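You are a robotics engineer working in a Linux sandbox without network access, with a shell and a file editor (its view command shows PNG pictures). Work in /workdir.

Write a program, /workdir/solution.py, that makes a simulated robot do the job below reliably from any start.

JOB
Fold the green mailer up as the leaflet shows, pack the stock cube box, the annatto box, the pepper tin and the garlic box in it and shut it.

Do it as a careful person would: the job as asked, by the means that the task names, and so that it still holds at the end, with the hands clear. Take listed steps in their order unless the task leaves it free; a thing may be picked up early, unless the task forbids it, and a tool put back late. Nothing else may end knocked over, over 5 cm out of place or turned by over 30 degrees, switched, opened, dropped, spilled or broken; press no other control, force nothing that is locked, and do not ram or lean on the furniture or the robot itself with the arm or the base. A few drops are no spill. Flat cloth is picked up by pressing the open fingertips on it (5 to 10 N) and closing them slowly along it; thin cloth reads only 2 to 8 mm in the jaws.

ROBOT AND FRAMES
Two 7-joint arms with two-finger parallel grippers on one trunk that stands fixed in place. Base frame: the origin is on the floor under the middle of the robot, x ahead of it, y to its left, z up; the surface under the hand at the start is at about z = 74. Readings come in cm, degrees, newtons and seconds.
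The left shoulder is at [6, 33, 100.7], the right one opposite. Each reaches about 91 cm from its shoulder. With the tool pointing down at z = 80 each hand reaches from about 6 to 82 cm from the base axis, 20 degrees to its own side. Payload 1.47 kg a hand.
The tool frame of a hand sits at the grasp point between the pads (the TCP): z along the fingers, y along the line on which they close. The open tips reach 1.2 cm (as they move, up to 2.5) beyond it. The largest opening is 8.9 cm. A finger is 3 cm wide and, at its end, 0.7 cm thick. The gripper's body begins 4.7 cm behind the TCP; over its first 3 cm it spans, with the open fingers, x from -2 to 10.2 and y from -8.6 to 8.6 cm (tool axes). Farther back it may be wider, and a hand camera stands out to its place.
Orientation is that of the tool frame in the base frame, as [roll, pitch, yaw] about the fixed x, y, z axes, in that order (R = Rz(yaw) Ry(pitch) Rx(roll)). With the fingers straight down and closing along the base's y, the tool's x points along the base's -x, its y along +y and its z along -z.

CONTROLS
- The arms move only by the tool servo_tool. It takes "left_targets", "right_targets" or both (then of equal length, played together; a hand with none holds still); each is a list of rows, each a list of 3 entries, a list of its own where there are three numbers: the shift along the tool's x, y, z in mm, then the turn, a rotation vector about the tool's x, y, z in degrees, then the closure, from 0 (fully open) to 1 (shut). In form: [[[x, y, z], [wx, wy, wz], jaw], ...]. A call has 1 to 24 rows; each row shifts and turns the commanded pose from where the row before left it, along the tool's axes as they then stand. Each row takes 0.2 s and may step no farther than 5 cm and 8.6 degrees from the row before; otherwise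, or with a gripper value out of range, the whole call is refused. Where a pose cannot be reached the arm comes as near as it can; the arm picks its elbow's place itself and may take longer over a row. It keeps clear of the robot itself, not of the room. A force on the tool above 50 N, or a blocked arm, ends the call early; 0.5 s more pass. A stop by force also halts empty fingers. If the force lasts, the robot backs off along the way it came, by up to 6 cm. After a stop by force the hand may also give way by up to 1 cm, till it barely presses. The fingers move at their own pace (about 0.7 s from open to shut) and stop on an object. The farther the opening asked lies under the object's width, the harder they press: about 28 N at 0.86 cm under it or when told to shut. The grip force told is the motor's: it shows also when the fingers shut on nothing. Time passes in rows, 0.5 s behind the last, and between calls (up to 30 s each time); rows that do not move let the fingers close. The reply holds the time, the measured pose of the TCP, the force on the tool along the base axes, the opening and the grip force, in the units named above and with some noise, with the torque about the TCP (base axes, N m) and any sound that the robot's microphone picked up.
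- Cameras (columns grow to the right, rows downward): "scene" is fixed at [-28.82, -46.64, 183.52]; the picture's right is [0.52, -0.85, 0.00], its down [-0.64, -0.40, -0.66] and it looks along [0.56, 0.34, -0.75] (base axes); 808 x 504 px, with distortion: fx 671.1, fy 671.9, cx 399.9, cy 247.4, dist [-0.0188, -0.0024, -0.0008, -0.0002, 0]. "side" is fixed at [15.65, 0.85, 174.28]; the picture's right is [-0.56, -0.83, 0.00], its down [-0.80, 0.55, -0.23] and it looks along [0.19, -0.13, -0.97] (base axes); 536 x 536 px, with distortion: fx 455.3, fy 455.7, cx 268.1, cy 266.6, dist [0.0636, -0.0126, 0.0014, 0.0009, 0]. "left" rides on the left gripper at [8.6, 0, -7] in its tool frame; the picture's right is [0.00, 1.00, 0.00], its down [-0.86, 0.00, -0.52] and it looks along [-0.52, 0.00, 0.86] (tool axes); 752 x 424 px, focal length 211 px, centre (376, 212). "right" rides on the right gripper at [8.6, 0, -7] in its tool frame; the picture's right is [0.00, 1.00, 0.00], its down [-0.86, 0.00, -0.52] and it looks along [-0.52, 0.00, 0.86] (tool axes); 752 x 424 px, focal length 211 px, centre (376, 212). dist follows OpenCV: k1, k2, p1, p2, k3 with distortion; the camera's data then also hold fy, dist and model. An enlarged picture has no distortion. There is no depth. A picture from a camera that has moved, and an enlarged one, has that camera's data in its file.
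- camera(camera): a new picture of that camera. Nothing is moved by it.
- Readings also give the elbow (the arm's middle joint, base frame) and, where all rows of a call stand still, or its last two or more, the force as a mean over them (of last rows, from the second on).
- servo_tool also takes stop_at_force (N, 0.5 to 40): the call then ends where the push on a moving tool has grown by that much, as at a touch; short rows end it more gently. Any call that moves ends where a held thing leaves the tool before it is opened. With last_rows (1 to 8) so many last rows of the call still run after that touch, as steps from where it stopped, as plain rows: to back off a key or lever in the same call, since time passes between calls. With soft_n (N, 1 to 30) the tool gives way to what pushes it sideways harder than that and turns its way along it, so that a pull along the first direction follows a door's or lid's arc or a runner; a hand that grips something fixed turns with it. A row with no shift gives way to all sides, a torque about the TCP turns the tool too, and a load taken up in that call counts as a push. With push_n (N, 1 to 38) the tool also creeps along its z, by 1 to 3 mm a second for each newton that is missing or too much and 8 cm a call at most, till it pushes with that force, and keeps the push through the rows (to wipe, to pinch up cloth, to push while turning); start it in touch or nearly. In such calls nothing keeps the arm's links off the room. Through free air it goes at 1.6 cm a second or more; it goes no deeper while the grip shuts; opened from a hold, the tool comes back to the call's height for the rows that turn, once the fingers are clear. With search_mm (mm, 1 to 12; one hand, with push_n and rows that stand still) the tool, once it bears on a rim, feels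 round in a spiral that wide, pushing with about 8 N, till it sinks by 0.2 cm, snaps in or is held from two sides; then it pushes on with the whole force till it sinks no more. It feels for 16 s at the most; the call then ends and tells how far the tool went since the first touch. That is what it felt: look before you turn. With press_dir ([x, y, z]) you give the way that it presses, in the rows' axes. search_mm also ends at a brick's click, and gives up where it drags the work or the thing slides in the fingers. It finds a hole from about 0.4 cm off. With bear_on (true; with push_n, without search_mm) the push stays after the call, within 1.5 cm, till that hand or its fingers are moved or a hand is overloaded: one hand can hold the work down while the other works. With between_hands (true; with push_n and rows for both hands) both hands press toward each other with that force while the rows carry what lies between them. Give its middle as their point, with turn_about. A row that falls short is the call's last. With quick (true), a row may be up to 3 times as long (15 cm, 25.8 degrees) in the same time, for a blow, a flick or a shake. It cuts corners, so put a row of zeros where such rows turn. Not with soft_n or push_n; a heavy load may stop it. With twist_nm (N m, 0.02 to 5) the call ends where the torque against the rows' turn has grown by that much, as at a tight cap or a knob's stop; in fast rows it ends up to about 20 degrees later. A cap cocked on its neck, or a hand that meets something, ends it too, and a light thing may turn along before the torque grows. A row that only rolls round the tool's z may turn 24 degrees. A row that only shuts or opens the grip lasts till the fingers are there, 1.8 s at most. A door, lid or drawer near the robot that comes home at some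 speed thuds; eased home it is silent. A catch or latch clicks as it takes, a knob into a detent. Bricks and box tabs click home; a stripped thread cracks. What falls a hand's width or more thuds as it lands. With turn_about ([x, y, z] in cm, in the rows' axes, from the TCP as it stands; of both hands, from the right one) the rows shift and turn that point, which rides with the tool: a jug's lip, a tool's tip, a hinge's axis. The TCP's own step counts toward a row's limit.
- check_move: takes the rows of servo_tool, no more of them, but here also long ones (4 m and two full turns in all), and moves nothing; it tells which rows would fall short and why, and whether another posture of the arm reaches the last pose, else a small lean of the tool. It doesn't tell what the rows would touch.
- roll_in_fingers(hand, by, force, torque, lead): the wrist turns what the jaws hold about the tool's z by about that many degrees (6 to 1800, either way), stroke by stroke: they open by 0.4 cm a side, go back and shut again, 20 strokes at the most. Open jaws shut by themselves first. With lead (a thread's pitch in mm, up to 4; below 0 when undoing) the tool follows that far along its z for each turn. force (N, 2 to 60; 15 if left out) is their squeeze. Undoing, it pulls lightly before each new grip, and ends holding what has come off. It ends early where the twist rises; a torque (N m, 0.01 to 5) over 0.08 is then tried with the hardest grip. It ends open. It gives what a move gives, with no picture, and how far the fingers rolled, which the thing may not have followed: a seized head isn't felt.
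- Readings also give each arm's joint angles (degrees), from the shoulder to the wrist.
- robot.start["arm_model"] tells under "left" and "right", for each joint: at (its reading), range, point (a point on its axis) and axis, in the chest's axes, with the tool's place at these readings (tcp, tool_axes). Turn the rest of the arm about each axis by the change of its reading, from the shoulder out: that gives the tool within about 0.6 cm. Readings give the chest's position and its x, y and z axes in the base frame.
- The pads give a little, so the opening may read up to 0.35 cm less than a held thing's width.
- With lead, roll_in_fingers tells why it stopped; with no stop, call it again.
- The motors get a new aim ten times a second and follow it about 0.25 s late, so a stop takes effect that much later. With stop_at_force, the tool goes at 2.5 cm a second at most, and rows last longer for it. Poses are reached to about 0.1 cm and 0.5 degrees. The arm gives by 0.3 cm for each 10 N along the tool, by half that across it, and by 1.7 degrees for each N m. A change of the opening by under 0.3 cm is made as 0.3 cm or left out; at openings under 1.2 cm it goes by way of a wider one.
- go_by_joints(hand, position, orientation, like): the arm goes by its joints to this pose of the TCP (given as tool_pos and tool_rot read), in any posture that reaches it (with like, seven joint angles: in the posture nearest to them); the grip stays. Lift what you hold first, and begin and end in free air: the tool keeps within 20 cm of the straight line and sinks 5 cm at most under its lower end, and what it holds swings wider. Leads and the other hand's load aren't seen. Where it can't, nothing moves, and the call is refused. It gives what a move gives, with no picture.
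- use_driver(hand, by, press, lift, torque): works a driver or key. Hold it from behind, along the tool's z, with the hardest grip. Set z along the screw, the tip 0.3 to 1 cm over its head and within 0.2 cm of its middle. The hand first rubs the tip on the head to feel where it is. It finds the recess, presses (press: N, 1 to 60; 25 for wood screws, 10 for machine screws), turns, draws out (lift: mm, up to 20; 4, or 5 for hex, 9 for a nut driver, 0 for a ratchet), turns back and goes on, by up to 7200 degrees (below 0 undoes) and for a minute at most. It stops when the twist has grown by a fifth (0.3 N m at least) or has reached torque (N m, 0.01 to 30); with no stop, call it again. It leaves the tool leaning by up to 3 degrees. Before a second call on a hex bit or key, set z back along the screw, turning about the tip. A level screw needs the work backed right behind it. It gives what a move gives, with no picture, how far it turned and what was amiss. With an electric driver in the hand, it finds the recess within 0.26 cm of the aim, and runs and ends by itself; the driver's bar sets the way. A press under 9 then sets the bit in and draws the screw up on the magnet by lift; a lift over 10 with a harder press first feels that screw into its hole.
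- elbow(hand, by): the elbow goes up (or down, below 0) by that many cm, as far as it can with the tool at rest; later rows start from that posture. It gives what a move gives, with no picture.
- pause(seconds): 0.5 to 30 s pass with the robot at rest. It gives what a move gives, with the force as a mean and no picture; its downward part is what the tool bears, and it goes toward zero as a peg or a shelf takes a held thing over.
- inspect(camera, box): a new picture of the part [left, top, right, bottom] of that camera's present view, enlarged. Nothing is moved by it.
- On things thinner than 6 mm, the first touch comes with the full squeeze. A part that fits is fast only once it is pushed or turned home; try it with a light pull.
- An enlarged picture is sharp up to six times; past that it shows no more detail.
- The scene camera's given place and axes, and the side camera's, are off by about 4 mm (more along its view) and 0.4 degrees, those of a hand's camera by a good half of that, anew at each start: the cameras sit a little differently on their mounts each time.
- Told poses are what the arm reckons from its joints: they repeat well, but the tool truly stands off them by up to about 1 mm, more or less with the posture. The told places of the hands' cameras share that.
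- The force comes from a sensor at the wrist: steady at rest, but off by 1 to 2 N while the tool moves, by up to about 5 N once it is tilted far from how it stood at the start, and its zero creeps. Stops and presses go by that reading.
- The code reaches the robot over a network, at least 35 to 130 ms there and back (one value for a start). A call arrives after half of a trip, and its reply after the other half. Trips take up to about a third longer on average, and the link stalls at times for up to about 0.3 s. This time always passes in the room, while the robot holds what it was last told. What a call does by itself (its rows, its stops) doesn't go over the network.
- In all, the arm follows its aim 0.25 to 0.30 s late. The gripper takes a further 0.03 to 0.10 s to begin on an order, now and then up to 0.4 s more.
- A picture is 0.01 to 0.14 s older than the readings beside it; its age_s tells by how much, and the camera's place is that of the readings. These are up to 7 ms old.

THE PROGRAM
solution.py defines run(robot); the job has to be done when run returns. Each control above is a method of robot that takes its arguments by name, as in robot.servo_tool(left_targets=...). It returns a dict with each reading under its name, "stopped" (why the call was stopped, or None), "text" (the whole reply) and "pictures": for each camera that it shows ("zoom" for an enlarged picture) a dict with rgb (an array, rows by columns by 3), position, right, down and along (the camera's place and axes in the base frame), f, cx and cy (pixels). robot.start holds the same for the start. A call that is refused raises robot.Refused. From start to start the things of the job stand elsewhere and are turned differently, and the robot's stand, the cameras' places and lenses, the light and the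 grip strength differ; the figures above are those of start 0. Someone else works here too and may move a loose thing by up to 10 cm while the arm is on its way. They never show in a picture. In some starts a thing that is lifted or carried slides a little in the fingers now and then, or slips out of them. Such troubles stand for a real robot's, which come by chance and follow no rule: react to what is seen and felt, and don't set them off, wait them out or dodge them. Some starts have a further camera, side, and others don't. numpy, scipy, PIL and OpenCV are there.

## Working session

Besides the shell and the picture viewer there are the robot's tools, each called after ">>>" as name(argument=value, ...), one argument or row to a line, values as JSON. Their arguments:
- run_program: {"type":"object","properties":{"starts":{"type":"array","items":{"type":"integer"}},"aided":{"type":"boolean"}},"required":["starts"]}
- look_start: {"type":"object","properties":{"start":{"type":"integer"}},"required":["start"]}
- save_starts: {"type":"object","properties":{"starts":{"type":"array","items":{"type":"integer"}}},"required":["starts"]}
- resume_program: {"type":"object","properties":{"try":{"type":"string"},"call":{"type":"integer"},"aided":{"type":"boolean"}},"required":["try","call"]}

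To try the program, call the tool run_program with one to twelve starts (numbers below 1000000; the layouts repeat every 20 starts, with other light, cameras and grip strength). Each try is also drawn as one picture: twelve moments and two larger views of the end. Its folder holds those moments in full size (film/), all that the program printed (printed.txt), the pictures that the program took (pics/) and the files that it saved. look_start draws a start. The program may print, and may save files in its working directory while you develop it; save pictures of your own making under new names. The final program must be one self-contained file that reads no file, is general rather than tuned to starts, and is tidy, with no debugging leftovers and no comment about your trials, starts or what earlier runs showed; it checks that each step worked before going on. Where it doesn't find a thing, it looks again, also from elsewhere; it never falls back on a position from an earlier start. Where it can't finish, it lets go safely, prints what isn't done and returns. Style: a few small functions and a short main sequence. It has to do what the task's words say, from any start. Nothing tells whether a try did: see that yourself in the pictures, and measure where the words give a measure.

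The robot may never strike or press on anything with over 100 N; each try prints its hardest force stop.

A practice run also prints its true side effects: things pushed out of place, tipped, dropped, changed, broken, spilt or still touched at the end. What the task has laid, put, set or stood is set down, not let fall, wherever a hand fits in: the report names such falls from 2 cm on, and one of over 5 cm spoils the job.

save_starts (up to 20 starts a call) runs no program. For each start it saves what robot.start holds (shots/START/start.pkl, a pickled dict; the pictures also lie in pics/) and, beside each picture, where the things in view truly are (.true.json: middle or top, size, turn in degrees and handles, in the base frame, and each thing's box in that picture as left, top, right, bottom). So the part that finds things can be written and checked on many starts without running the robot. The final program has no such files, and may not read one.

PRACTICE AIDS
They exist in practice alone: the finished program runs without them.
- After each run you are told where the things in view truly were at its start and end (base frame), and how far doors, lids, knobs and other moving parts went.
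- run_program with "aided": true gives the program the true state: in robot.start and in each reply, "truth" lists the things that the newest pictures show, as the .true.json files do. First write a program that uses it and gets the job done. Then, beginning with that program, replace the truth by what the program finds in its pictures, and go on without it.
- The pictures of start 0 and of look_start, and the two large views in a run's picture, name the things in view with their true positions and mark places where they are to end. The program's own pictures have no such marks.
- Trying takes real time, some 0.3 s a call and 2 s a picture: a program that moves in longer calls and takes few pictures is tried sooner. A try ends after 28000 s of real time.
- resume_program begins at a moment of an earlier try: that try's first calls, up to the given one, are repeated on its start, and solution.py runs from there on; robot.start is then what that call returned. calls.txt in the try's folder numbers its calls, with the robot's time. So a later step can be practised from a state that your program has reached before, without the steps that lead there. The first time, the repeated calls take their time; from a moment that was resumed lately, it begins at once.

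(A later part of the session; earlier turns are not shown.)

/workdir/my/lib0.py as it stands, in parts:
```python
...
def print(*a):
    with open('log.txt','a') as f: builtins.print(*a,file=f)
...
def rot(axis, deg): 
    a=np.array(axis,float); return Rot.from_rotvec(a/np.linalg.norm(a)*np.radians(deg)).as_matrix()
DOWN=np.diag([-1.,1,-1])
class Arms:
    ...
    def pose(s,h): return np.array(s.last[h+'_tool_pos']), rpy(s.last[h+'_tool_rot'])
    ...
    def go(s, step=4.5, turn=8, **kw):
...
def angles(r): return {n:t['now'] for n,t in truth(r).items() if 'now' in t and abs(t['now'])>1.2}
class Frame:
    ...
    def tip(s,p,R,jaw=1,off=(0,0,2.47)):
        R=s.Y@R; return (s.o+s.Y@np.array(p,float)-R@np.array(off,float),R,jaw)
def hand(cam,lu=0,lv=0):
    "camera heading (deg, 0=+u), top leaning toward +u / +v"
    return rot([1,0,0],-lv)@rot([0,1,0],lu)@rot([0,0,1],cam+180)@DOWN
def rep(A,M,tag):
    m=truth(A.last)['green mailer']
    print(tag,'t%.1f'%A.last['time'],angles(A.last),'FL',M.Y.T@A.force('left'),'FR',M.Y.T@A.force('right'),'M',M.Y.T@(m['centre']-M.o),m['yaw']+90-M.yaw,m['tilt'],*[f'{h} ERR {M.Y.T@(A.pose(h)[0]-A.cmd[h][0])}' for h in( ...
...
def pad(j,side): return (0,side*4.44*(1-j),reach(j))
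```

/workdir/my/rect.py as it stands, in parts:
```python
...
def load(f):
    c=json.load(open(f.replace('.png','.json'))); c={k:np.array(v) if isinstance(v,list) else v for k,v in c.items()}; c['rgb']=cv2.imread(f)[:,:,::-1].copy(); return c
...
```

```bash
cd /workdir; cat > my/lay.py <<'E'
import json,glob,numpy as np
def layouts():
    out=[]
    for s in range(20):
        seen={}
        for f in sorted(glob.glob(f'/workdir/shots/{s}/pics/*.true.json')):
            for t in json.load(open(f))['things']: seen[t['name']]=t
        out.append(seen)
    return out
if __name__=='__main__':
    for s,L in enumerate(layouts()):
        m=L['green mailer']; c=np.array(m['centre'][:2]); a=np.radians(m['yaw']+90); Y=np.array([[np.cos(a),-np.sin(a)],[np.sin(a),np.cos(a)]])
        loc=lambda p:(Y.T@(np.array(p[:2])-c)).round().astype(int)
        print(s,c,m['yaw']+90,'dL %.0f dR %.0f'%(np.linalg.norm(c-[6,33]),np.linalg.norm(c-[6,-33])),'stock',loc(L['stock cube box']['centre']) if 'stock cube box' in L else None,'garlic',loc(L['garlic box']['centre']) if 'garlic box' in L else None,[ (n[:7],loc(t['centre']),t.get('yaw',0)-m['yaw']) for n,t in L.items() if 'leaf' in n and 'centre' in t])
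E
python3 my/lay.py; python3 -c "
import pickle;d=pickle.load(open('shots/3/start.pkl','rb'));print(d['arm_model']['left']);print(d.keys())"
```

```text
0 [34.1  6.5] -6.0 dL 39 dR 48 stock [ 18 -27] garlic [ 13 -48] []
1 [31.7 15.5] 10.0 dL 31 dR 55 stock [ -1 -35] garlic [ 20 -34] []
2 [34.2 19.3] -23.0 dL 31 dR 59 stock [ 13 -31] garlic [ 34 -31] []
3 [36.6 24.4] -10.0 dL 32 dR 65 stock [ 31 -30] garlic [ 18 -46] []
4 [33.3  2.8] 10.0 dL 41 dR 45 stock [-11 -38] garlic [  9 -30] []
5 [33.3 14.6] -3.0 dL 33 dR 55 stock [ 11 -25] garlic [ 22 -44] []
6 [34.9 15.5] 16.0 dL 34 dR 56 stock [-10 -34] garlic [  2 -52] []
7 [35.  20.9] -8.0 dL 31 dR 61 stock [ 28 -18] garlic [ 26 -39] []
8 [29.2 11.3] 7.0 dL 32 dR 50 stock [  8 -34] garlic [  1 -54] [('mailer ', array([ 45, -10]), -16.0)]
9 [40.1 22.7] -19.0 dL 36 dR 65 stock [ 15 -23] garlic [ 34 -31] []
10 [42.3 17.2] 17.0 dL 40 dR 62 stock [ 18 -33] garlic [ -3 -29] []
11 [44.8 21.9] -21.0 dL 40 dR 67 stock [ 25 -34] garlic [  7 -46] []
12 [33.1  4.7] -8.0 dL 39 dR 46 stock [ 13 -25] garlic [ 34 -22] []
13 [40.  17.2] 33.0 dL 37 dR 61 stock [-20 -25] garlic [ -5 -41] []
14 [31.1 28.2] 3.0 dL 26 dR 66 stock [ 27 -33] garlic [  6 -35] []
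15 [37.4 13.9] -12.0 dL 37 dR 56 stock [ 12 -25] garlic [ 32 -21] []
16 [31.8 21.8] -1.0 dL 28 dR 61 stock [  3 -50] garlic [  4 -29] []
17 [32.2 -1.9] 33.0 dL 44 dR 41 stock [ -2 -41] garlic [-12 -23] []
18 [43.1 26.3] 12.0 dL 38 dR 70 stock [ 20 -48] garlic [ -1 -45] []
19 [49.9 24.7] -13.0 dL 45 dR 73 stock [  9 -45] garlic [ 26 -33] []
{'at': [38.6, -18.76, -15.42, 124.91, -5.11, 73.26, -154.53], 'range': [[-175.0, 175.0], [-116.0, 118.0], [-175.0, 175.0], [-3.0, 181.0], [-175.0, 175.0], [-95.0, 178.0], [-175.0, 175.0]], 'point': [[6.0, 33.0, 0.0], [6.0, 33.0, 0.0], [-1.36, 38.88, 27.74], [3.25, 36.98, 29.37], [35.18, 22.56, 26.91], [35.18, 22.56, 26.91], [42.04, 19.29, 17.21]], 'axis': [[0.0, 0.0, -1.0], [0.6239, 0.7815, 0.0], [0.2513, -0.2006, -0.9469], [0.4047, 0.9104, -0.0855], [-0.8648, 0.4114, 0.2878], [0.4296, 0.903, -0.0002], [-0.0002, 0.0004, 1.0]], 'slides': [False, False, False, False, False, False, False], 'tcp': [42.04, 19.28, 2.23], 'tool_axes': [[-1.0, -0.0006, -0.0002], [-0.0006, 1.0, -0.0004], [0.0002, -0.0004, -1.0]]}
dict_keys(['stopped', 'text', 'time', 'left_tool_pos', 'left_tool_rot', 'left_contact_force', 'left_wrist_torque', 'left_gripper_width', 'left_grasp_force', 'left_joint angles', 'left_elbow', 'right_tool_pos', 'right_tool_rot', 'right_contact_force', 'right_wrist_torque', 'right_gripper_width', 'right_grasp_force', 'right_joint angles', 'right_elbow', 'chest position', 'chest axes', 'pictures', 'arm_model'])
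```

```bash
cd /workdir
cat > my/e9.py <<'E'
def run(robot):
    A=Arms(robot); V=3
    def T(u,h,phi,w,sq):
        "inner pad corner at u,h; real width w"
        j=1-w/8.88; R=hand(-90,phi); return M.tip([u,V,h],R,1-(w-sq)/8.88,pad(j,-1))
    def st(tag,n=0):
        if n: A.go(left=[(None,None,None)]*n)
        rep(A,M,f"{tag} w{A.last['left_gripper_width']} g{A.last['left_grasp_force']} T{M.Y.T@A.last['left_wrist_torque']*10}")
    w=7.2; L=5.77; d=w-L; u=-5.4+d
    for press,sq in ((.8,.7),(1.0,1.0),(1.2,1.3)):
        M=Frame(A.last)
        A.go(left=[T(u-.4,3,-2.2,w,0),T(u-.4,1,-2.2,w,0)]); A.go(left=[T(u-.4,0,-2.2,w,0)],step=.25,stop_at_force=3)
        if press==.8: robot.inspect(camera='scene',box=[280,200,500,400])
        p,R=A.pose('left'); h=(p+R@pad(1-w/8.88,-1))[2]-74; print(h)
        A.go(left=[T(u+.15,h,-2.2,w,0),T(u+.15,h-press*.8,-2.2,w,.35),T(u+.15,h-press*.8,-2.2,w,sq),(None,None,None)],step=.3); st('squeeze')
        def at(a): 
            f=np.radians(a); x=d+L*np.cos(f); y=L*np.sin(f)-.3
            return T(u+.15,h-press+max(0,.68*y/w),np.degrees(np.arctan2(y,x)),np.hypot(x,y),sq)
        last=0
        for a in (8,20,50):
            ok=A.go(left=[at(f) for f in np.linspace(last,a,7)[1:]]); last=a; st(a)
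            if not ok or 'front wall' not in angles(A.last): break
        A.go(left=[(A.cmd['left'][0]+[0,0,press],None,None),(None,None,.1),(A.cmd['left'][0]+[0,0,6],None,None)]); st('up')
        if angles(A.last).get('front wall',0)>6: break
E
cat my/lib0.py my/e9.py > solution.py
```

```text
(no output)
```

>>> run_program(
  starts=[15],
  aided=true,
)

```text
start 15: the program ran to its end; ended at 34 s after 18 calls; force stops 0; side effects: none; picture: runs/018_start15/film.png
truly, at the start (base frame, cm): green mailer middle [37.4, 13.9, 74.1], turned -102.0 degrees; stock cube box middle [43.6, -12.7, 75.8], turned -90.0 degrees; green mailer inside top [37.8, 13.8, 74.3], turned -102.0 degrees; annatto box middle [50.6, -12.3, 75.8], turned -97.0 degrees; pepper tin middle [57.5, -13.5, 75.8], turned -91.0 degrees; garlic box middle [64.6, -13.0, 75.8], turned -95.0 degrees; seasoning board middle [54.8, -12.9, 75.6], turned -93.0 degrees; green mailer back wall middle [45.6, 12.2, 74.1], turned to -0.0 degrees (shut 90.0, open 0.0); green mailer front wall middle [29.3, 15.6, 74.1], turned to 0.0 degrees (shut 90.0, open 0.0); green mailer right outer wall middle [34.9, 1.9, 74.1], turned to -0.0 degrees (shut 90.0, open 0.0); green mailer right back ear middle [43.1, 1.1, 74.1], turned to 0.0 degrees (shut 90.0, open 0.0); green mailer right front ear middle [27.1, 4.5, 74.1], turned to -0.0 degrees (shut 90.0, open 0.0); green mailer right wall top middle [34.2, -1.2, 74.1], turned to 0.0 degrees (shut 90.0, open 0.0); green mailer left outer wall middle [40.0, 25.9, 74.1], turned to -0.0 degrees (shut 90.0, open 0.0); green mailer left back ear middle [47.8, 23.3, 74.1], turned to 0.0 degrees (shut 90.0, open 0.0); green mailer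 left front ear middle [31.8, 26.7, 74.1], turned to -0.0 degrees (shut 90.0, open 0.0)
truly, at the end (base frame, cm): green mailer middle [39.6, 13.3, 74.2], turned -103.0 degrees; stock cube box middle [43.6, -12.8, 75.8], turned -90.0 degrees; green mailer inside top [40.0, 13.2, 74.3], turned -103.0 degrees; annatto box middle [50.7, -12.3, 75.8], turned -97.0 degrees; pepper tin middle [57.6, -13.5, 75.8], turned -91.0 degrees; garlic box middle [64.6, -13.1, 75.8], turned -95.0 degrees; green mailer front wall middle [31.6, 15.2, 74.2], turned to 0.8 degrees (shut 90.0, open 0.0); green mailer left front ear middle [34.2, 26.2, 74.2], turned to 0.0 degrees (shut 90.0, open 0.0); green mailer left outer wall middle [42.4, 25.3, 74.2], turned to 0.5 degrees (shut 90.0, open 0.0); green mailer right front ear middle [29.1, 4.1, 74.2], turned to 0.7 degrees (shut 90.0, open 0.0); green mailer left wall top middle [43.1, 28.4, 74.2], turned to -0.1 degrees (shut 90.0, open 0.0); green mailer back wall middle [47.7, 11.4, 74.2], turned to 0.0 degrees (shut 90.0, open 0.0); green mailer right outer wall middle [36.9, 1.4, 74.2], turned to 0.3 degrees (shut 90.0, open 0.0); green mailer left inner wall middle [43.8, 31.5, 74.2], turned to -0.1 degrees (shut 90.0, open 0.0); green mailer left back ear middle [50.1, 22.5, 74.2], turned to 0.6 degrees (shut 90.0, open 0.0); green mailer right wall top middle [36.1, -1.8, 74.2], turned to -0.1 degrees (shut 90.0, open 0.0)
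truly, parts that move: green mailer back wall turns from 90 (shut) to 0 (open) degrees: -0 at the start, -0 to -0 on the way, 0 at the end; green mailer front wall turns from 90 (shut) to 0 (open) degrees: 0 at the start, 0 to 4.3 on the way, 0.8 at the end; green mailer right outer wall turns from 90 (shut) to 0 (open) degrees: -0 at the start, -0 to 0.6 on the way, 0.3 at the end; green mailer right back ear turns from 90 (shut) to 0 (open) degrees: 0 at the start, 0 to 0 on the way, 0 at the end; green mailer right front ear turns from 90 (shut) to 0 (open) degrees: -0 at the start, -0 to 0.7 on the way, 0.7 at the end; green mailer right wall top turns from 90 (shut) to 0 (open) degrees: 0 at the start, -0.1 to 0 on the way, -0.1 at the end; green mailer left outer wall turns from 90 (shut) to 0 (open) degrees: -0 at the start, -0 to 0.8 on the way, 0.5 at the end; green mailer left back ear turns from 90 (shut) to 0 (open) degrees: 0 at the start, 0 to 0.6 on the way, 0.6 at the end
```

```bash
cd /workdir; cat runs/$(ls runs|tail -1)/log.txt | cut -c1-230
```

```text
STOPPED stopped in row 4 (left hand): the force on the tool changed by as much
0.2898102349848273
squeeze w6.88 g12.2 T[ 0.2  2.  -0.1] t7.2 {} FL [-8.2  0.6 21.1] FR [-0.2  0.3  0. ] M [ 0.2 -0.1  0.1] 0.0 0
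8 w6.91 g11.5 T[-0.1 -3.6 -0.1] t9.1 {'front wall': 4.3} FL [-3.5  1.2 14.1] FR [0.1 0.2 0. ] M [0.5 0.  0.1] 0.0 0
STOPPED stopped in row 6 (left hand): the held thing left the tool; the comman
20 w6.35 g0.0 T[ 0.7  0.1 -0.1] t11.4 {} FL [-0.2 -0.   1.9] FR [0.1 0.2 0.1] M [0.5 0.  0.1] 0.0 0
up w7.96 g0.0 T[0.1 0.5 0. ] t13.1 {} FL [ 0.2 -0.2 -0.1] FR [-0.1  0.1  0. ] M [0.5 0.  0.2] 0.0 0
STOPPED stopped in row 4 (left hand): the force on the tool changed by as much
0.28701956714310484
squeeze w6.8 g16.4 T[0.5 2.7 0. ] t18.8 {} FL [-10.4   0.8  27.3] FR [ 0.1  0.5 -0.2] M [ 0.2 -0.1  0.1] 0.0 0 left ERR [-0.1 -0.1  0.9]
8 w6.71 g16.5 T[ 1.6 -5.3  0.3] t21.2 {'front wall': 2.4} FL [-4.4  1.3 18.9] FR [-0.1  0.3 -0.1] M [ 0.7 -0.1  0.1] 0.0 0
STOPPED stopped in row 6 (left hand): the held thing left the tool; the comman
20 w6.19 g0.8 T[ 1.1 -0.2  0. ] t23.2 {} FL [ 0.3 -0.6  3.1] FR [-0.1  0.6  0.2] M [ 0.8 -0.1  0.2] 0.0 0
up w7.96 g0.2 T[ 1.   0.7 -0.2] t24.8 {} FL [ 0.4 -0.6  0.2] FR [ 0.   0.3 -0.1] M [ 0.8 -0.1  0.2] 0.0 0
STOPPED stopped in row 4 (left hand): the force on the tool changed by as much
0.2734097634215118
squeeze w6.68 g23.4 T[-0.3  3.8  0. ] t30.1 {} FL [-13.5   2.5  33.2] FR [ 0.4  0.2 -0.1] M [0.2 0.  0.1] 0.0 0 left ERR [-0.2 -0.1  1.1]
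8 w6.61 g17.3 T[-0.  -3.2 -0.6] t32.5 {} FL [-3.6  0.6 17.7] FR [-0.4  0.3  0.3] M [ 0.8 -0.   0.2] -1.0 0
up w8.05 g0.0 T[-0.1  0.6 -0.1] t34.4 {} FL [0.4 0.1 0. ] FR [-0.2 -0.   0.1] M [ 0.9 -0.   0.2] -1.0 0
```

```bash
cd /workdir
cat >> my/lib0.py <<'E'
UP=np.array([0,0,1.])
class Crease:
    "o: point on the pivot, e: direction of the flat flap, n: direction in which it folds"
    def __init__(s,o,e,n=UP): s.o=np.array(o,float); s.e=np.array(e,float); s.n=np.array(n,float)
    def axes(s,a):
        f=np.radians(a); return s.e*np.cos(f)+s.n*np.sin(f), s.n*np.cos(f)-s.e*np.sin(f)
    def at(s,a,r,off=.15):
        e,n=s.axes(a); return s.o+r*e-off*n
def corner(R,d,k=6):
    "point of the shut fingertip that leads along d (tool axes)"
    t=R.T@d; xz=np.array([t[0],0,max(t[2],0)]); xz=xz/max(np.linalg.norm(xz),.3)
    return np.array([1.15*np.clip(t[0]*k,-1,1),.68*np.clip(t[1]*k,-1,1),2.07])+.4*xz
def push(M,C,a,r,R,gap=0): return M.tip(C.at(a,r,.15+gap),R,1,corner(R,C.axes(a)[1]))
STAY=(None,None,None)
def up(A,h,d,jaw=None): return (A.cmd[h][0]+[0,0,d],None,jaw)
E
cat > my/e10.py <<'E'
def run(robot):
    A=Arms(robot); M=Frame(robot.start); V=-7.7
    def st(tag): rep(A,M,f"{tag}")
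    C=Crease([-5.4,V,.15],[-1,0,0]); RH=hand(0,15); RL=hand(0,-30)
    def edge(a,out=0): return M.tip(C.at(a,5.77+out),RL,1,(1.55,0,1.1))
    A.go(left=[M.tip([1.5,V,12],RH),M.tip([1.5,V,1.5],RH)],right=[M.tip([-15,-25,15],RL),M.tip([-14,V,5],RL)])
    A.go(left=[M.tip([1.5,V,-.35],RH)],step=.4)
    A.last=robot.camera(camera='left')
    A.go(right=[edge(0,1.3),edge(0,.1)],step=1); st('at')
    last=0
    for a in (10,20,30,45,60):
        A.go(right=[edge(f) for f in np.linspace(last,a,4)[1:]]); last=a; st(a)
    A.go(right=[edge(40),edge(15)],step=1.5); st('rel')
    M=Frame(A.last)
    A.go(left=[M.tip([1.5,V,2],RH),M.tip([9,V,2],hand(0,25))]); A.go(left=[M.tip([9,V,-.2],hand(0,25))],step=.4)
    def P(a): return push(M,C,a,4.6,hand(0,np.interp(a,[120,160],[-30,-10])))
    A.go(right=[edge(40),edge(60)]+[P(a) for a in (70,80,90)],step=1.5); st(90)
    last=90
    for a in (110,125,135,145,150,155,160):
        A.go(right=[P(f) for f in np.linspace(last,a,3)[1:]]); last=a; st(a)
    robot.camera(camera='scene')
    A.go(right=[P(f) for f in np.linspace(160,70,8)[1:]]); st('rel')
    A.go(right=[up(A,'right',8)],left=[up(A,'left',10)]); st('up')
    robot.camera(camera='left')
E
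cat my/lib0.py my/e10.py > solution.py
```

```text
(no output)
```

>>> run_program(
  starts=[3],
  aided=true,
)

```text
start 3: the program crashed; ended at 4 s after 1 calls; force stops 0; side effects: none; picture: runs/019_start3/film.png
truly, at the start (base frame, cm): green mailer middle [36.6, 24.4, 74.1], turned -100.0 degrees; stock cube box middle [62.3, -10.6, 75.8], turned 130.0 degrees; green mailer inside top [37.0, 24.3, 74.3], turned -100.0 degrees; annatto box middle [57.1, -15.4, 75.8], turned 123.0 degrees; pepper tin middle [51.0, -18.9, 75.8], turned 129.0 degrees; garlic box middle [45.9, -23.7, 75.8], turned 125.0 degrees; green mailer back wall middle [44.7, 22.9, 74.1], turned to -0.0 degrees (shut 90.0, open 0.0); green mailer right back ear middle [42.6, 11.8, 74.1], turned to 0.0 degrees (shut 90.0, open 0.0); green mailer right outer wall middle [34.4, 12.3, 74.1], turned to -0.0 degrees (shut 90.0, open 0.0); green mailer lid middle [52.7, 21.5, 74.1], turned to -0.0 degrees (shut 90.0, open 0.0); green mailer right lid wing middle [51.0, 11.3, 74.1], turned to 0.0 degrees (shut 90.0, open 0.0); green mailer right wall top middle [33.8, 9.1, 74.1], turned to 0.0 degrees (shut 90.0, open 0.0); green mailer front wall middle [28.4, 25.9, 74.1], turned to 0.0 degrees (shut 90.0, open 0.0); green mailer left back ear middle [46.6, 34.1, 74.1], turned to 0.0 degrees (shut 90.0, open 0.0); green mailer right inner wall middle [33.3, 6.0, 74.1], turned to 0.0 degrees (shut 90.0, open 0.0); green mailer right front ear middle [26.5, 14.7, 74.1], turned to -0.0 degrees (shut 90.0, open 0.0)
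truly, at the end (base frame, cm): green mailer middle [36.6, 24.4, 74.1], turned -100.0 degrees; stock cube box middle [62.3, -10.6, 75.8], turned 130.0 degrees; green mailer inside top [37.0, 24.3, 74.3], turned -100.0 degrees; annatto box middle [57.1, -15.4, 75.8], turned 123.0 degrees; pepper tin middle [51.0, -18.9, 75.8], turned 129.0 degrees; garlic box middle [45.9, -23.7, 75.8], turned 125.0 degrees; green mailer right outer wall middle [34.4, 12.3, 74.1], turned to -0.0 degrees (shut 90.0, open 0.0); green mailer right back ear middle [42.6, 11.8, 74.1], turned to 0.0 degrees (shut 90.0, open 0.0); green mailer back wall middle [44.7, 22.9, 74.1], turned to -0.0 degrees (shut 90.0, open 0.0); green mailer right wall top middle [33.8, 9.1, 74.1], turned to 0.0 degrees (shut 90.0, open 0.0); green mailer right front ear middle [26.5, 14.7, 74.1], turned to -0.0 degrees (shut 90.0, open 0.0); green mailer right inner wall middle [33.3, 6.0, 74.1], turned to 0.0 degrees (shut 90.0, open 0.0); green mailer front wall middle [28.4, 25.9, 74.1], turned to 0.0 degrees (shut 90.0, open 0.0); green mailer right lid wing middle [51.0, 11.3, 74.1], turned to 0.0 degrees (shut 90.0, open 0.0); green mailer lid middle [52.7, 21.5, 74.1], turned to -0.0 degrees (shut 90.0, open 0.0); green mailer left back ear middle [46.6, 34.1, 74.1], turned to 0.0 degrees (shut 90.0, open 0.0)
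truly, parts that move: green mailer back wall turns from 90 (shut) to 0 (open) degrees: -0 at the start, -0 to -0 on the way, -0 at the end; green mailer right back ear turns from 90 (shut) to 0 (open) degrees: 0 at the start, 0 to 0 on the way, 0 at the end; green mailer right outer wall turns from 90 (shut) to 0 (open) degrees: -0 at the start, -0 to -0 on the way, -0 at the end; green mailer lid turns from 90 (shut) to 0 (open) degrees: -0 at the start, -0 to -0 on the way, -0 at the end; green mailer right lid wing turns from 90 (shut) to 0 (open) degrees: 0 at the start, 0 to 0 on the way, 0 at the end; green mailer right wall top turns from 90 (shut) to 0 (open) degrees: 0 at the start, 0 to 0 on the way, 0 at the end; green mailer front wall turns from 90 (shut) to 0 (open) degrees: 0 at the start, 0 to 0 on the way, 0 at the end; green mailer left back ear turns from 90 (shut) to 0 (open) degrees: 0 at the start, 0 to 0 on the way, 0 at the end
Traceback (most recent call last):
  File "solution.py", line 92, in run
    A.go(left=[M.tip([1.5,V,12],RH),M.tip([1.5,V,1.5],RH)],right=[M.tip([-15,-25,15],RL),M.tip([-14,V,5],RL)])
    ~~~~^^^^^^^^^^^^^^^^^^^^^^^^^^^^^^^^^^^^^^^^^^^^^^^^^^^^^^^^^^^^^^^^^^^^^^^^^^^^^^^^^^^^^^^^^^^^^^^^^^^^^^
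  File "solution.py", line 49, in go
    if short: print('SHORT',short,[s.pose(h)[0]-s.cmd[h][0] for h in short],[s.last[h+'_joint angles'] for h in short],[k for k in s.last if k not in s.robot.start]); raise RuntimeError('short')
                                                                                                                                                                       ^^^^^^^^^^^^^^^^^^^^^^^^^^^
RuntimeError: short
```

```bash
cd /workdir; cat runs/$(ls runs|tail -1)/log.txt | cut -c1-230
```

```text
NOTE ['right hand out of reach, approached as far as the arm can: row 17 (row 17: joint 1, 7 at its end (1 is at the shoulder); short by 0.8 cm and 4.0 degrees)']
SHORT ['left', 'right'] [array([1. , 0.7, 7.5]), array([  4.4, -12.9,   7.5])] [[26.7, -6.3, -0.1, 130.7, -0.9, 69.5, -22.1], [175.4, -81.3, -60.1, 133.2, -70.5, 130.7, -175.3]] ['right hand out of reach, approached as far as the 
```

```bash
cd /workdir; cat >> my/lib0.py <<'E'
def wrap(a): return (a+180)%360-180
def split(R):
    ax=np.cross([0,0,-1],R[:,2]); n=np.linalg.norm(ax); w=ax/max(n,1e-9)*np.arctan2(n,-R[2,2])
    x=Rot.from_rotvec(-w).apply(R[:,0]); return w,np.degrees(np.arctan2(x[1],x[0]))
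def fly(A,z=None,**tg):
    out={}
    for h,(p,R,j) in tg.items():
        p0,R0=A.cmd[h]; S=np.array([6,33 if h=='left' else -33]); (w0,h0),(w1,h1)=split(R0),split(R)
        b0,b1=[np.degrees(np.arctan2(*((q-24.7*Q[:,2])[:2]-S)[::-1])) for q,Q in((p0,R0),(p,R))]
        j7=A.last[h+'_joint angles'][6]; h0=b0+j7+wrap(h0-b0-j7); h1=b1+wrap(h1-b1)
        a,b=(p0,p) if z is None else (np.r_[p0[:2],max(74+z,p0[2])],np.r_[p[:2],max(74+z,p[2])])
        out[h]=[(a,None,None)]+[(a+(b-a)*t,Rot.from_rotvec(w0+(w1-w0)*t).as_matrix()@rot(UP,h0+(h1-h0)*t+180)@DOWN,j) for t in np.linspace(0,1,5)[1:]]+[(p,R,j)]
    return A.go(**out)
E
python3 - <<'E'
s=open('/workdir/my/e10.py').read()
s=s.replace("A.go(left=[M.tip([1.5,V,12],RH),M.tip([1.5,V,1.5],RH)],right=[M.tip([-15,-25,15],RL),M.tip([-14,V,5],RL)])","fly(A,12,left=M.tip([1.5,V,1.5],RH)); fly(A,12,right=M.tip([-14,V,5],RL))")
open('/workdir/my/e10.py','w').write(s)
E
cat my/lib0.py my/e10.py > solution.py
```

```text
(no output)
```

>>> run_program(
  starts=[3],
  aided=true,
)

```text
start 3: the program crashed; ended at 11 s after 3 calls; force stops 0; side effects: none; picture: runs/020_start3/film.png
truly, at the start (base frame, cm): green mailer middle [36.6, 24.4, 74.1], turned -100.0 degrees; stock cube box middle [62.3, -10.6, 75.8], turned 130.0 degrees; green mailer inside top [37.0, 24.3, 74.3], turned -100.0 degrees; annatto box middle [57.1, -15.4, 75.8], turned 123.0 degrees; pepper tin middle [51.0, -18.9, 75.8], turned 129.0 degrees; garlic box middle [45.9, -23.7, 75.8], turned 125.0 degrees; green mailer back wall middle [44.7, 22.9, 74.1], turned to -0.0 degrees (shut 90.0, open 0.0); green mailer right back ear middle [42.6, 11.8, 74.1], turned to 0.0 degrees (shut 90.0, open 0.0); green mailer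 right outer wall middle [34.4, 12.3, 74.1], turned to -0.0 degrees (shut 90.0, open 0.0); green mailer lid middle [52.7, 21.5, 74.1], turned to -0.0 degrees (shut 90.0, open 0.0); green mailer right lid wing middle [51.0, 11.3, 74.1], turned to 0.0 degrees (shut 90.0, open 0.0); green mailer right wall top middle [33.8, 9.1, 74.1], turned to 0.0 degrees (shut 90.0, open 0.0); green mailer front wall middle [28.4, 25.9, 74.1], turned to 0.0 degrees (shut 90.0, open 0.0); green mailer left back ear middle [46.6, 34.1, 74.1], turned to 0.0 degrees (shut 90.0, open 0.0); green mailer right inner wall middle [33.3, 6.0, 74.1], turned to 0.0 degrees (shut 90.0, open 0.0); green mailer right front ear middle [26.5, 14.7, 74.1], turned to -0.0 degrees (shut 90.0, open 0.0)
truly, at the end (base frame, cm): green mailer middle [36.6, 24.4, 74.1], turned -100.0 degrees; stock cube box middle [62.3, -10.6, 75.8], turned 130.0 degrees; green mailer inside top [37.0, 24.3, 74.3], turned -100.0 degrees; annatto box middle [57.1, -15.4, 75.8], turned 123.0 degrees; pepper tin middle [51.0, -18.9, 75.8], turned 129.0 degrees; garlic box middle [45.9, -23.7, 75.8], turned 125.0 degrees; green mailer right outer wall middle [34.4, 12.3, 74.1], turned to -0.0 degrees (shut 90.0, open 0.0); green mailer right back ear middle [42.6, 11.8, 74.1], turned to 0.0 degrees (shut 90.0, open 0.0); green mailer right wall top middle [33.8, 9.1, 74.1], turned to 0.0 degrees (shut 90.0, open 0.0); green mailer back wall middle [44.7, 22.9, 74.1], turned to -0.0 degrees (shut 90.0, open 0.0); green mailer right front ear middle [26.5, 14.7, 74.1], turned to -0.0 degrees (shut 90.0, open 0.0); green mailer right inner wall middle [33.3, 6.0, 74.1], turned to 0.0 degrees (shut 90.0, open 0.0); green mailer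 front wall middle [28.4, 25.9, 74.1], turned to 0.0 degrees (shut 90.0, open 0.0); green mailer right lid wing middle [51.0, 11.3, 74.1], turned to 0.0 degrees (shut 90.0, open 0.0); green mailer lid middle [52.7, 21.5, 74.1], turned to -0.0 degrees (shut 90.0, open 0.0); green mailer left back ear middle [46.6, 34.1, 74.1], turned to 0.0 degrees (shut 90.0, open 0.0)
truly, parts that move: green mailer back wall turns from 90 (shut) to 0 (open) degrees: -0 at the start, -0 to -0 on the way, -0 at the end; green mailer right back ear turns from 90 (shut) to 0 (open) degrees: 0 at the start, 0 to 0 on the way, 0 at the end; green mailer right outer wall turns from 90 (shut) to 0 (open) degrees: -0 at the start, -0 to -0 on the way, -0 at the end; green mailer lid turns from 90 (shut) to 0 (open) degrees: -0 at the start, -0 to -0 on the way, -0 at the end; green mailer right lid wing turns from 90 (shut) to 0 (open) degrees: 0 at the start, 0 to 0 on the way, 0 at the end; green mailer right wall top turns from 90 (shut) to 0 (open) degrees: 0 at the start, 0 to 0 on the way, 0 at the end; green mailer front wall turns from 90 (shut) to 0 (open) degrees: 0 at the start, 0 to 0 on the way, 0 at the end; green mailer left back ear turns from 90 (shut) to 0 (open) degrees: 0 at the start, 0 to 0 on the way, 0 at the end
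Traceback (most recent call last):
  File "solution.py", line 105, in run
    fly(A,12,left=M.tip([1.5,V,1.5],RH)); fly(A,12,right=M.tip([-14,V,5],RL))
                                          ~~~^^^^^^^^^^^^^^^^^^^^^^^^^^^^^^^^
  File "solution.py", line 99, in fly
    return A.go(**out)
           ~~~~^^^^^^^
  File "solution.py", line 49, in go
    if short: print('SHORT',short,[s.pose(h)[0]-s.cmd[h][0] for h in short],[s.last[h+'_joint angles'] for h in short],[k for k in s.last if k not in s.robot.start]); raise RuntimeError('short')
                                                                                                                                                                       ^^^^^^^^^^^^^^^^^^^^^^^^^^^
RuntimeError: short
```

```bash
cd /workdir; cat runs/$(ls runs|tail -1)/log.txt | cut -c1-230
```

```text
NOTE ['right hand out of reach, approached as far as the arm can: row 18 (row 18: joint 1, 7 at its end (1 is at the shoulder); short by 1.6 cm and 6.0 degrees)']
SHORT ['right'] [array([  5.8, -11.5,   5.4])] [[175.4, -77.2, -69.8, 124.4, -83.3, 112.9, -175.2]] ['right hand out of reach, approached as far as the arm can', "right joints allow a turn about the tool's z of"]
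```

```bash
cd /workdir; python3 - <<'E'
import pickle
for s in range(20):
    d=pickle.load(open(f'shots/{s}/start.pkl','rb')); print(s,[round(x) for x in d['left_joint angles']],[round(x) for x in d['right_joint angles']],[round(x) for x in d['left_tool_pos']],[round(x) for x in d['right_tool_pos']])
E
head -c 1500 runs/020_start3/calls.txt
```

```text
0 [29, 10, 13, 96, -2, 74, -138] [69, -47, -49, 126, -34, 89, -149] [46, -1, 102] [41, -34, 105]
1 [40, -8, -12, 123, -2, 65, -151] [76, -22, -56, 119, -18, 74, -153] [44, 13, 98] [47, -25, 102]
2 [41, -8, -12, 114, -2, 74, -150] [80, -33, -46, 120, -23, 85, -139] [45, 12, 104] [41, -21, 106]
3 [39, -19, -15, 125, -5, 73, -154] [79, -35, -46, 123, -24, 84, -139] [42, 19, 103] [41, -22, 105]
4 [28, 8, 12, 96, -2, 75, -139] [-64, -20, 30, 118, 10, 80, 143] [46, 0, 103] [41, -51, 107]
5 [40, -10, -12, 119, -2, 71, -151] [76, -39, -43, 122, -26, 89, -139] [44, 14, 102] [40, -24, 108]
6 [41, -8, -12, 113, -2, 74, -150] [63, -40, -47, 127, -28, 83, -153] [45, 12, 104] [42, -33, 104]
7 [39, -17, -15, 121, -4, 76, -154] [83, -17, -52, 122, -14, 70, -142] [43, 18, 105] [44, -14, 100]
8 [15, 19, 21, 84, -7, 79, -144] [-62, -17, 40, 126, 11, 67, 152] [54, 3, 103] [45, -46, 99]
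9 [90, -28, -68, 124, -27, 70, -146] [62, -22, -23, 119, -8, 82, -138] [48, 24, 97] [37, -12, 108]
10 [40, -12, -14, 124, -3, 68, -152] [83, -19, -50, 118, -15, 76, -141] [44, 16, 100] [44, -15, 104]
11 [40, -10, -13, 118, -2, 72, -151] [75, -25, -58, 124, -22, 71, -153] [44, 14, 103] [47, -27, 99]
12 [41, -7, -12, 113, -2, 74, -150] [-81, -25, 68, 113, 23, 78, 160] [45, 12, 104] [50, -34, 103]
13 [65, -17, -40, 112, -11, 82, -153] [88, -38, -61, 120, -33, 82, -142] [46, 21, 108] [46, -26, 102]
14 [45, -32, -24, 124, -12, 85, -155] [36, -10, 4, 110, 1, 80, -140] [38, 26, 108] [39, -5, 107]
15 [61, -22, -22, 119, -8, 82, -138] [118, -44, -90, 94, -44, 87, -149] [37, 12, 108] [59, -31, 101]
16 [90, -29, -67, 122, -28, 72, -145] [84, -27, -50, 119, -21, 80, -139] [48, 24, 99] [43, -18, 105]
17 [42, 1, 5, 101, 0, 78, -133] [-44, 48, 66, 84, -44, 77, -155] [39, -3, 105] [66, -33, 92]
18 [38, -22, -16, 124, -6, 78, -156] [54, -10, -25, 117, -4, 72, -149] [41, 21, 105] [44, -13, 102]
19 [40, -13, -14, 118, -3, 75, -152] [82, -25, -49, 120, -19, 77, -140] [43, 16, 104] [43, -17, 104]
1 5.5 s servo_tool
2 6.7 s servo_tool
3 11.0 s servo_tool
```

```bash
cd /workdir; sed -i "s/j7=A.last\[h+'_joint angles'\]\[6\];/j7=A.last[h+'_joint angles'][6]*(1 if h=='left' else -1);/" my/lib0.py
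cat my/lib0.py my/e10.py > solution.py
```

```text
(no output)
```

>>> run_program(
  starts=[3],
  aided=true,
)

```text
start 3: the program crashed; ended at 13 s after 4 calls; force stops 0; side effects: none; picture: runs/021_start3/film.png
truly, at the start (base frame, cm): green mailer middle [36.6, 24.4, 74.1], turned -100.0 degrees; stock cube box middle [62.3, -10.6, 75.8], turned 130.0 degrees; green mailer inside top [37.0, 24.3, 74.3], turned -100.0 degrees; annatto box middle [57.1, -15.4, 75.8], turned 123.0 degrees; pepper tin middle [51.0, -18.9, 75.8], turned 129.0 degrees; garlic box middle [45.9, -23.7, 75.8], turned 125.0 degrees; green mailer back wall middle [44.7, 22.9, 74.1], turned to -0.0 degrees (shut 90.0, open 0.0); green mailer right back ear middle [42.6, 11.8, 74.1], turned to 0.0 degrees (shut 90.0, open 0.0); green mailer right outer wall middle [34.4, 12.3, 74.1], turned to -0.0 degrees (shut 90.0, open 0.0); green mailer lid middle [52.7, 21.5, 74.1], turned to -0.0 degrees (shut 90.0, open 0.0); green mailer right lid wing middle [51.0, 11.3, 74.1], turned to 0.0 degrees (shut 90.0, open 0.0); green mailer right wall top middle [33.8, 9.1, 74.1], turned to 0.0 degrees (shut 90.0, open 0.0); green mailer front wall middle [28.4, 25.9, 74.1], turned to 0.0 degrees (shut 90.0, open 0.0); green mailer left back ear middle [46.6, 34.1, 74.1], turned to 0.0 degrees (shut 90.0, open 0.0); green mailer right inner wall middle [33.3, 6.0, 74.1], turned to 0.0 degrees (shut 90.0, open 0.0); green mailer right front ear middle [26.5, 14.7, 74.1], turned to -0.0 degrees (shut 90.0, open 0.0)
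truly, at the end (base frame, cm): green mailer middle [36.6, 24.4, 74.1], turned -100.0 degrees; stock cube box middle [62.3, -10.6, 75.8], turned 130.0 degrees; green mailer inside top [37.0, 24.3, 74.3], turned -100.0 degrees; annatto box middle [57.1, -15.4, 75.8], turned 123.0 degrees; pepper tin middle [51.0, -18.9, 75.8], turned 129.0 degrees; garlic box middle [45.9, -23.7, 75.8], turned 125.0 degrees; green mailer right outer wall middle [34.4, 12.3, 74.1], turned to -0.0 degrees (shut 90.0, open 0.0); green mailer right back ear middle [42.6, 11.8, 74.1], turned to 0.0 degrees (shut 90.0, open 0.0); green mailer right wall top middle [33.8, 9.1, 74.1], turned to 0.0 degrees (shut 90.0, open 0.0); green mailer back wall middle [44.7, 22.9, 74.1], turned to -0.0 degrees (shut 90.0, open 0.0); green mailer right front ear middle [26.5, 14.7, 74.1], turned to -0.0 degrees (shut 90.0, open 0.0); green mailer right inner wall middle [33.3, 6.0, 74.1], turned to 0.0 degrees (shut 90.0, open 0.0); green mailer front wall middle [28.4, 25.9, 74.1], turned to 0.0 degrees (shut 90.0, open 0.0); green mailer right lid wing middle [51.0, 11.3, 74.1], turned to 0.0 degrees (shut 90.0, open 0.0); green mailer lid middle [52.7, 21.5, 74.1], turned to -0.0 degrees (shut 90.0, open 0.0); green mailer left back ear middle [46.6, 34.1, 74.1], turned to 0.0 degrees (shut 90.0, open 0.0)
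truly, parts that move: green mailer back wall turns from 90 (shut) to 0 (open) degrees: -0 at the start, -0 to -0 on the way, -0 at the end; green mailer right back ear turns from 90 (shut) to 0 (open) degrees: 0 at the start, 0 to 0 on the way, 0 at the end; green mailer right outer wall turns from 90 (shut) to 0 (open) degrees: -0 at the start, -0 to -0 on the way, -0 at the end; green mailer lid turns from 90 (shut) to 0 (open) degrees: -0 at the start, -0 to -0 on the way, -0 at the end; green mailer right lid wing turns from 90 (shut) to 0 (open) degrees: 0 at the start, 0 to 0 on the way, 0 at the end; green mailer right wall top turns from 90 (shut) to 0 (open) degrees: 0 at the start, 0 to 0 on the way, 0 at the end; green mailer front wall turns from 90 (shut) to 0 (open) degrees: 0 at the start, 0 to 0 on the way, 0 at the end; green mailer left back ear turns from 90 (shut) to 0 (open) degrees: 0 at the start, 0 to 0 on the way, 0 at the end
Traceback (most recent call last):
  File "solution.py", line 105, in run
    fly(A,12,left=M.tip([1.5,V,1.5],RH)); fly(A,12,right=M.tip([-14,V,5],RL))
                                          ~~~^^^^^^^^^^^^^^^^^^^^^^^^^^^^^^^^
  File "solution.py", line 99, in fly
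    return A.go(**out)
           ~~~~^^^^^^^
  File "solution.py", line 49, in go
    if short: print('SHORT',short,[s.pose(h)[0]-s.cmd[h][0] for h in short],[s.last[h+'_joint angles'] for h in short],[k for k in s.last if k not in s.robot.start]); raise RuntimeError('short')
                                                                                                                                                                       ^^^^^^^^^^^^^^^^^^^^^^^^^^^
RuntimeError: short
```

```bash
cd /workdir; cat runs/$(ls runs|tail -1)/log.txt | cut -c1-230
```

```text
NOTE ['right hand out of reach, approached as far as the arm can: row 3 (row 3: the arm would meet the other arm; short by 1.1 cm and 4.0 degrees)']
SHORT ['right'] [array([ 2. , -3.9,  6.6])] [[74.2, 14.9, 7.7, 116.2, -36.4, 55.1, 96.9]] ['right hand out of reach, approached as far as the arm can', "right joints allow a turn about the tool's z of"]
```

```bash
cd /workdir; sed -i "s/RL=hand(0,-30)/RL=hand(0,-20,-20)/; s/hand(0,np.interp(a,\[120,160\],\[-30,-10\]))/hand(0,np.interp(a,[120,160],[-20,-10]),-20)/; s/RH=hand(0,15)/RH=hand(0,15,15)/; s/hand(0,25)/hand(0,20,15)/g" my/e10.py
cat my/lib0.py my/e10.py > solution.py
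```

```text
(no output)
```

>>> run_program(
  starts=[3],
  aided=true,
)

```text
start 3: the program crashed; ended at 32 s after 18 calls; force stops 0; side effects: mailer front is still touched; mailer right front ear is still touched; mailer back is still touched; picture: runs/022_start3/film.png
truly, at the start (base frame, cm): green mailer middle [36.6, 24.4, 74.1], turned -100.0 degrees; stock cube box middle [62.3, -10.6, 75.8], turned 130.0 degrees; green mailer inside top [37.0, 24.3, 74.3], turned -100.0 degrees; annatto box middle [57.1, -15.4, 75.8], turned 123.0 degrees; pepper tin middle [51.0, -18.9, 75.8], turned 129.0 degrees; garlic box middle [45.9, -23.7, 75.8], turned 125.0 degrees; green mailer back wall middle [44.7, 22.9, 74.1], turned to -0.0 degrees (shut 90.0, open 0.0); green mailer right back ear middle [42.6, 11.8, 74.1], turned to 0.0 degrees (shut 90.0, open 0.0); green mailer right outer wall middle [34.4, 12.3, 74.1], turned to -0.0 degrees (shut 90.0, open 0.0); green mailer lid middle [52.7, 21.5, 74.1], turned to -0.0 degrees (shut 90.0, open 0.0); green mailer right lid wing middle [51.0, 11.3, 74.1], turned to 0.0 degrees (shut 90.0, open 0.0); green mailer right wall top middle [33.8, 9.1, 74.1], turned to 0.0 degrees (shut 90.0, open 0.0); green mailer front wall middle [28.4, 25.9, 74.1], turned to 0.0 degrees (shut 90.0, open 0.0); green mailer left back ear middle [46.6, 34.1, 74.1], turned to 0.0 degrees (shut 90.0, open 0.0); green mailer right inner wall middle [33.3, 6.0, 74.1], turned to 0.0 degrees (shut 90.0, open 0.0); green mailer right front ear middle [26.5, 14.7, 74.1], turned to -0.0 degrees (shut 90.0, open 0.0)
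truly, at the end (base frame, cm): green mailer middle [38.1, 24.2, 76.7], turned -102.0 degrees; stock cube box middle [62.3, -10.6, 75.8], turned 130.0 degrees; green mailer inside top [38.5, 24.2, 76.6], turned -102.0 degrees; annatto box middle [57.1, -15.4, 75.8], turned 123.0 degrees; pepper tin middle [51.0, -18.9, 75.8], turned 129.0 degrees; garlic box middle [45.9, -23.7, 75.8], turned 125.0 degrees; green mailer right front ear middle [30.3, 14.2, 81.7], turned to 1.5 degrees (shut 90.0, open 0.0); green mailer right back ear middle [43.2, 11.6, 74.2], turned to 0.7 degrees (shut 90.0, open 0.0); green mailer back wall middle [45.7, 22.7, 74.2], turned to 26.3 degrees (shut 90.0, open 0.0); green mailer right lid wing middle [51.6, 10.9, 74.2], turned to 0.8 degrees (shut 90.0, open 0.0); green mailer front wall middle [32.5, 25.4, 81.8], turned to 44.2 degrees (shut 90.0, open 0.0); green mailer right outer wall middle [35.6, 12.2, 76.6], turned to 0.6 degrees (shut 90.0, open 0.0); green mailer lid middle [53.6, 21.0, 74.3], turned to 1.3 degrees (shut 90.0, open 0.0); green mailer right wall top middle [35.0, 9.1, 76.6], turned to -0.0 degrees (shut 90.0, open 0.0); green mailer right inner wall middle [34.4, 6.0, 76.7], turned to -0.0 degrees (shut 90.0, open 0.0); green mailer tuck flap middle [61.2, 19.5, 74.3], turned to -0.0 degrees (shut 90.0, open 0.0)
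truly, parts that move: green mailer back wall turns from 90 (shut) to 0 (open) degrees: -0 at the start, -0 to 26.3 on the way, 26.3 at the end; green mailer right back ear turns from 90 (shut) to 0 (open) degrees: 0 at the start, 0 to 0.7 on the way, 0.7 at the end; green mailer right outer wall turns from 90 (shut) to 0 (open) degrees: -0 at the start, -0 to 0.6 on the way, 0.6 at the end; green mailer lid turns from 90 (shut) to 0 (open) degrees: -0 at the start, -0 to 3.5 on the way, 1.3 at the end; green mailer right lid wing turns from 90 (shut) to 0 (open) degrees: 0 at the start, 0 to 0.8 on the way, 0.8 at the end; green mailer right wall top turns from 90 (shut) to 0 (open) degrees: 0 at the start, 0 to 0 on the way, -0 at the end; green mailer front wall turns from 90 (shut) to 0 (open) degrees: 0 at the start, 0 to 52 on the way, 44.2 at the end; green mailer left back ear turns from 90 (shut) to 0 (open) degrees: 0 at the start, 0 to 0 on the way, -0 at the end
Traceback (most recent call last):
  File "solution.py", line 119, in run
    A.go(right=[P(f) for f in np.linspace(last,a,3)[1:]]); last=a; st(a)
    ~~~~^^^^^^^^^^^^^^^^^^^^^^^^^^^^^^^^^^^^^^^^^^^^^^^^^
  File "solution.py", line 49, in go
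    if short: print('SHORT',short,[s.pose(h)[0]-s.cmd[h][0] for h in short],[s.last[h+'_joint angles'] for h in short],[k for k in s.last if k not in s.robot.start]); raise RuntimeError('short')
                                                                                                                                                                       ^^^^^^^^^^^^^^^^^^^^^^^^^^^
RuntimeError: short
```

```bash
cd /workdir; cat runs/$(ls runs|tail -1)/log.txt | cut -c1-230
```

```text
at t18.0 {} FL [-7.5  2.1 26.2] FR [0.  0.3 0.1] M [0.  0.  0.1] 0.0 0 left ERR [0.1 0.  0.9]
10 t19.2 {'front wall': 5.9} FL [-7.1  2.2 25.7] FR [-1.9  0.1 -1.5] M [0.  0.  0.1] 0.0 0 left ERR [0.1 0.  0.9]
20 t20.4 {'front wall': 12.7} FL [-5.5  1.5 24.8] FR [-2.5  0.2 -0.3] M [ 0.1 -0.1  0.2] 0.0 0 left ERR [ 0.2 -0.   1. ]
30 t21.6 {'front wall': 15.6, 'back wall': 2.2} FL [-3.7  0.9 25.3] FR [-4.1  0.1 -3.3] M [ 0.3 -0.   0.3] 0.0 2 left ERR [ 0.3 -0.   1. ]
45 t22.8 {'front wall': 36.2} FL [-1.7  0.5 22.5] FR [-4.5  0.2 -1.9] M [ 0.4 -0.   0.2] 0.0 0 left ERR [ 0.4 -0.   1. ]
60 t24.0 {'front wall': 52.0} FL [-1.2  0.6 21.9] FR [-5.  -0.4 -0.1] M [ 0.4 -0.   0.1] -1.0 0 left ERR [ 0.4 -0.   1. ]
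rel t25.3 {'front wall': 23.0} FL [-1.2  0.3 21.7] FR [ 0.1  0.3 -0.1] M [ 0.4 -0.   0.1] -1.0 0 left ERR [ 0.4 -0.   1. ]
90 t30.3 {'back wall': 13.2, 'front wall': 47.8, 'lid': 2.7} FL [-3.3 -0.4 19.9] FR [-3.   0.1  0.4] M [ 0.5 -0.   1.9] 0.0 16 left ERR [ 0.3 -0.1  1. ]
110 t31.3 {'back wall': 19.3, 'front wall': 46.4, 'lid': 3.5} FL [-2.5 -0.3 19.5] FR [-5.3  0.9  1. ] M [0.8 0.1 2.6] 0.0 23 left ERR [ 0.3 -0.1  1. ]
SHORT ['right'] [array([-0.9,  0.3,  0.3])] [[58.5, 23.2, 6.6, 122.7, -58.3, 18.2, 131.1]] ["right joints allow a turn about the tool's z of"]
```

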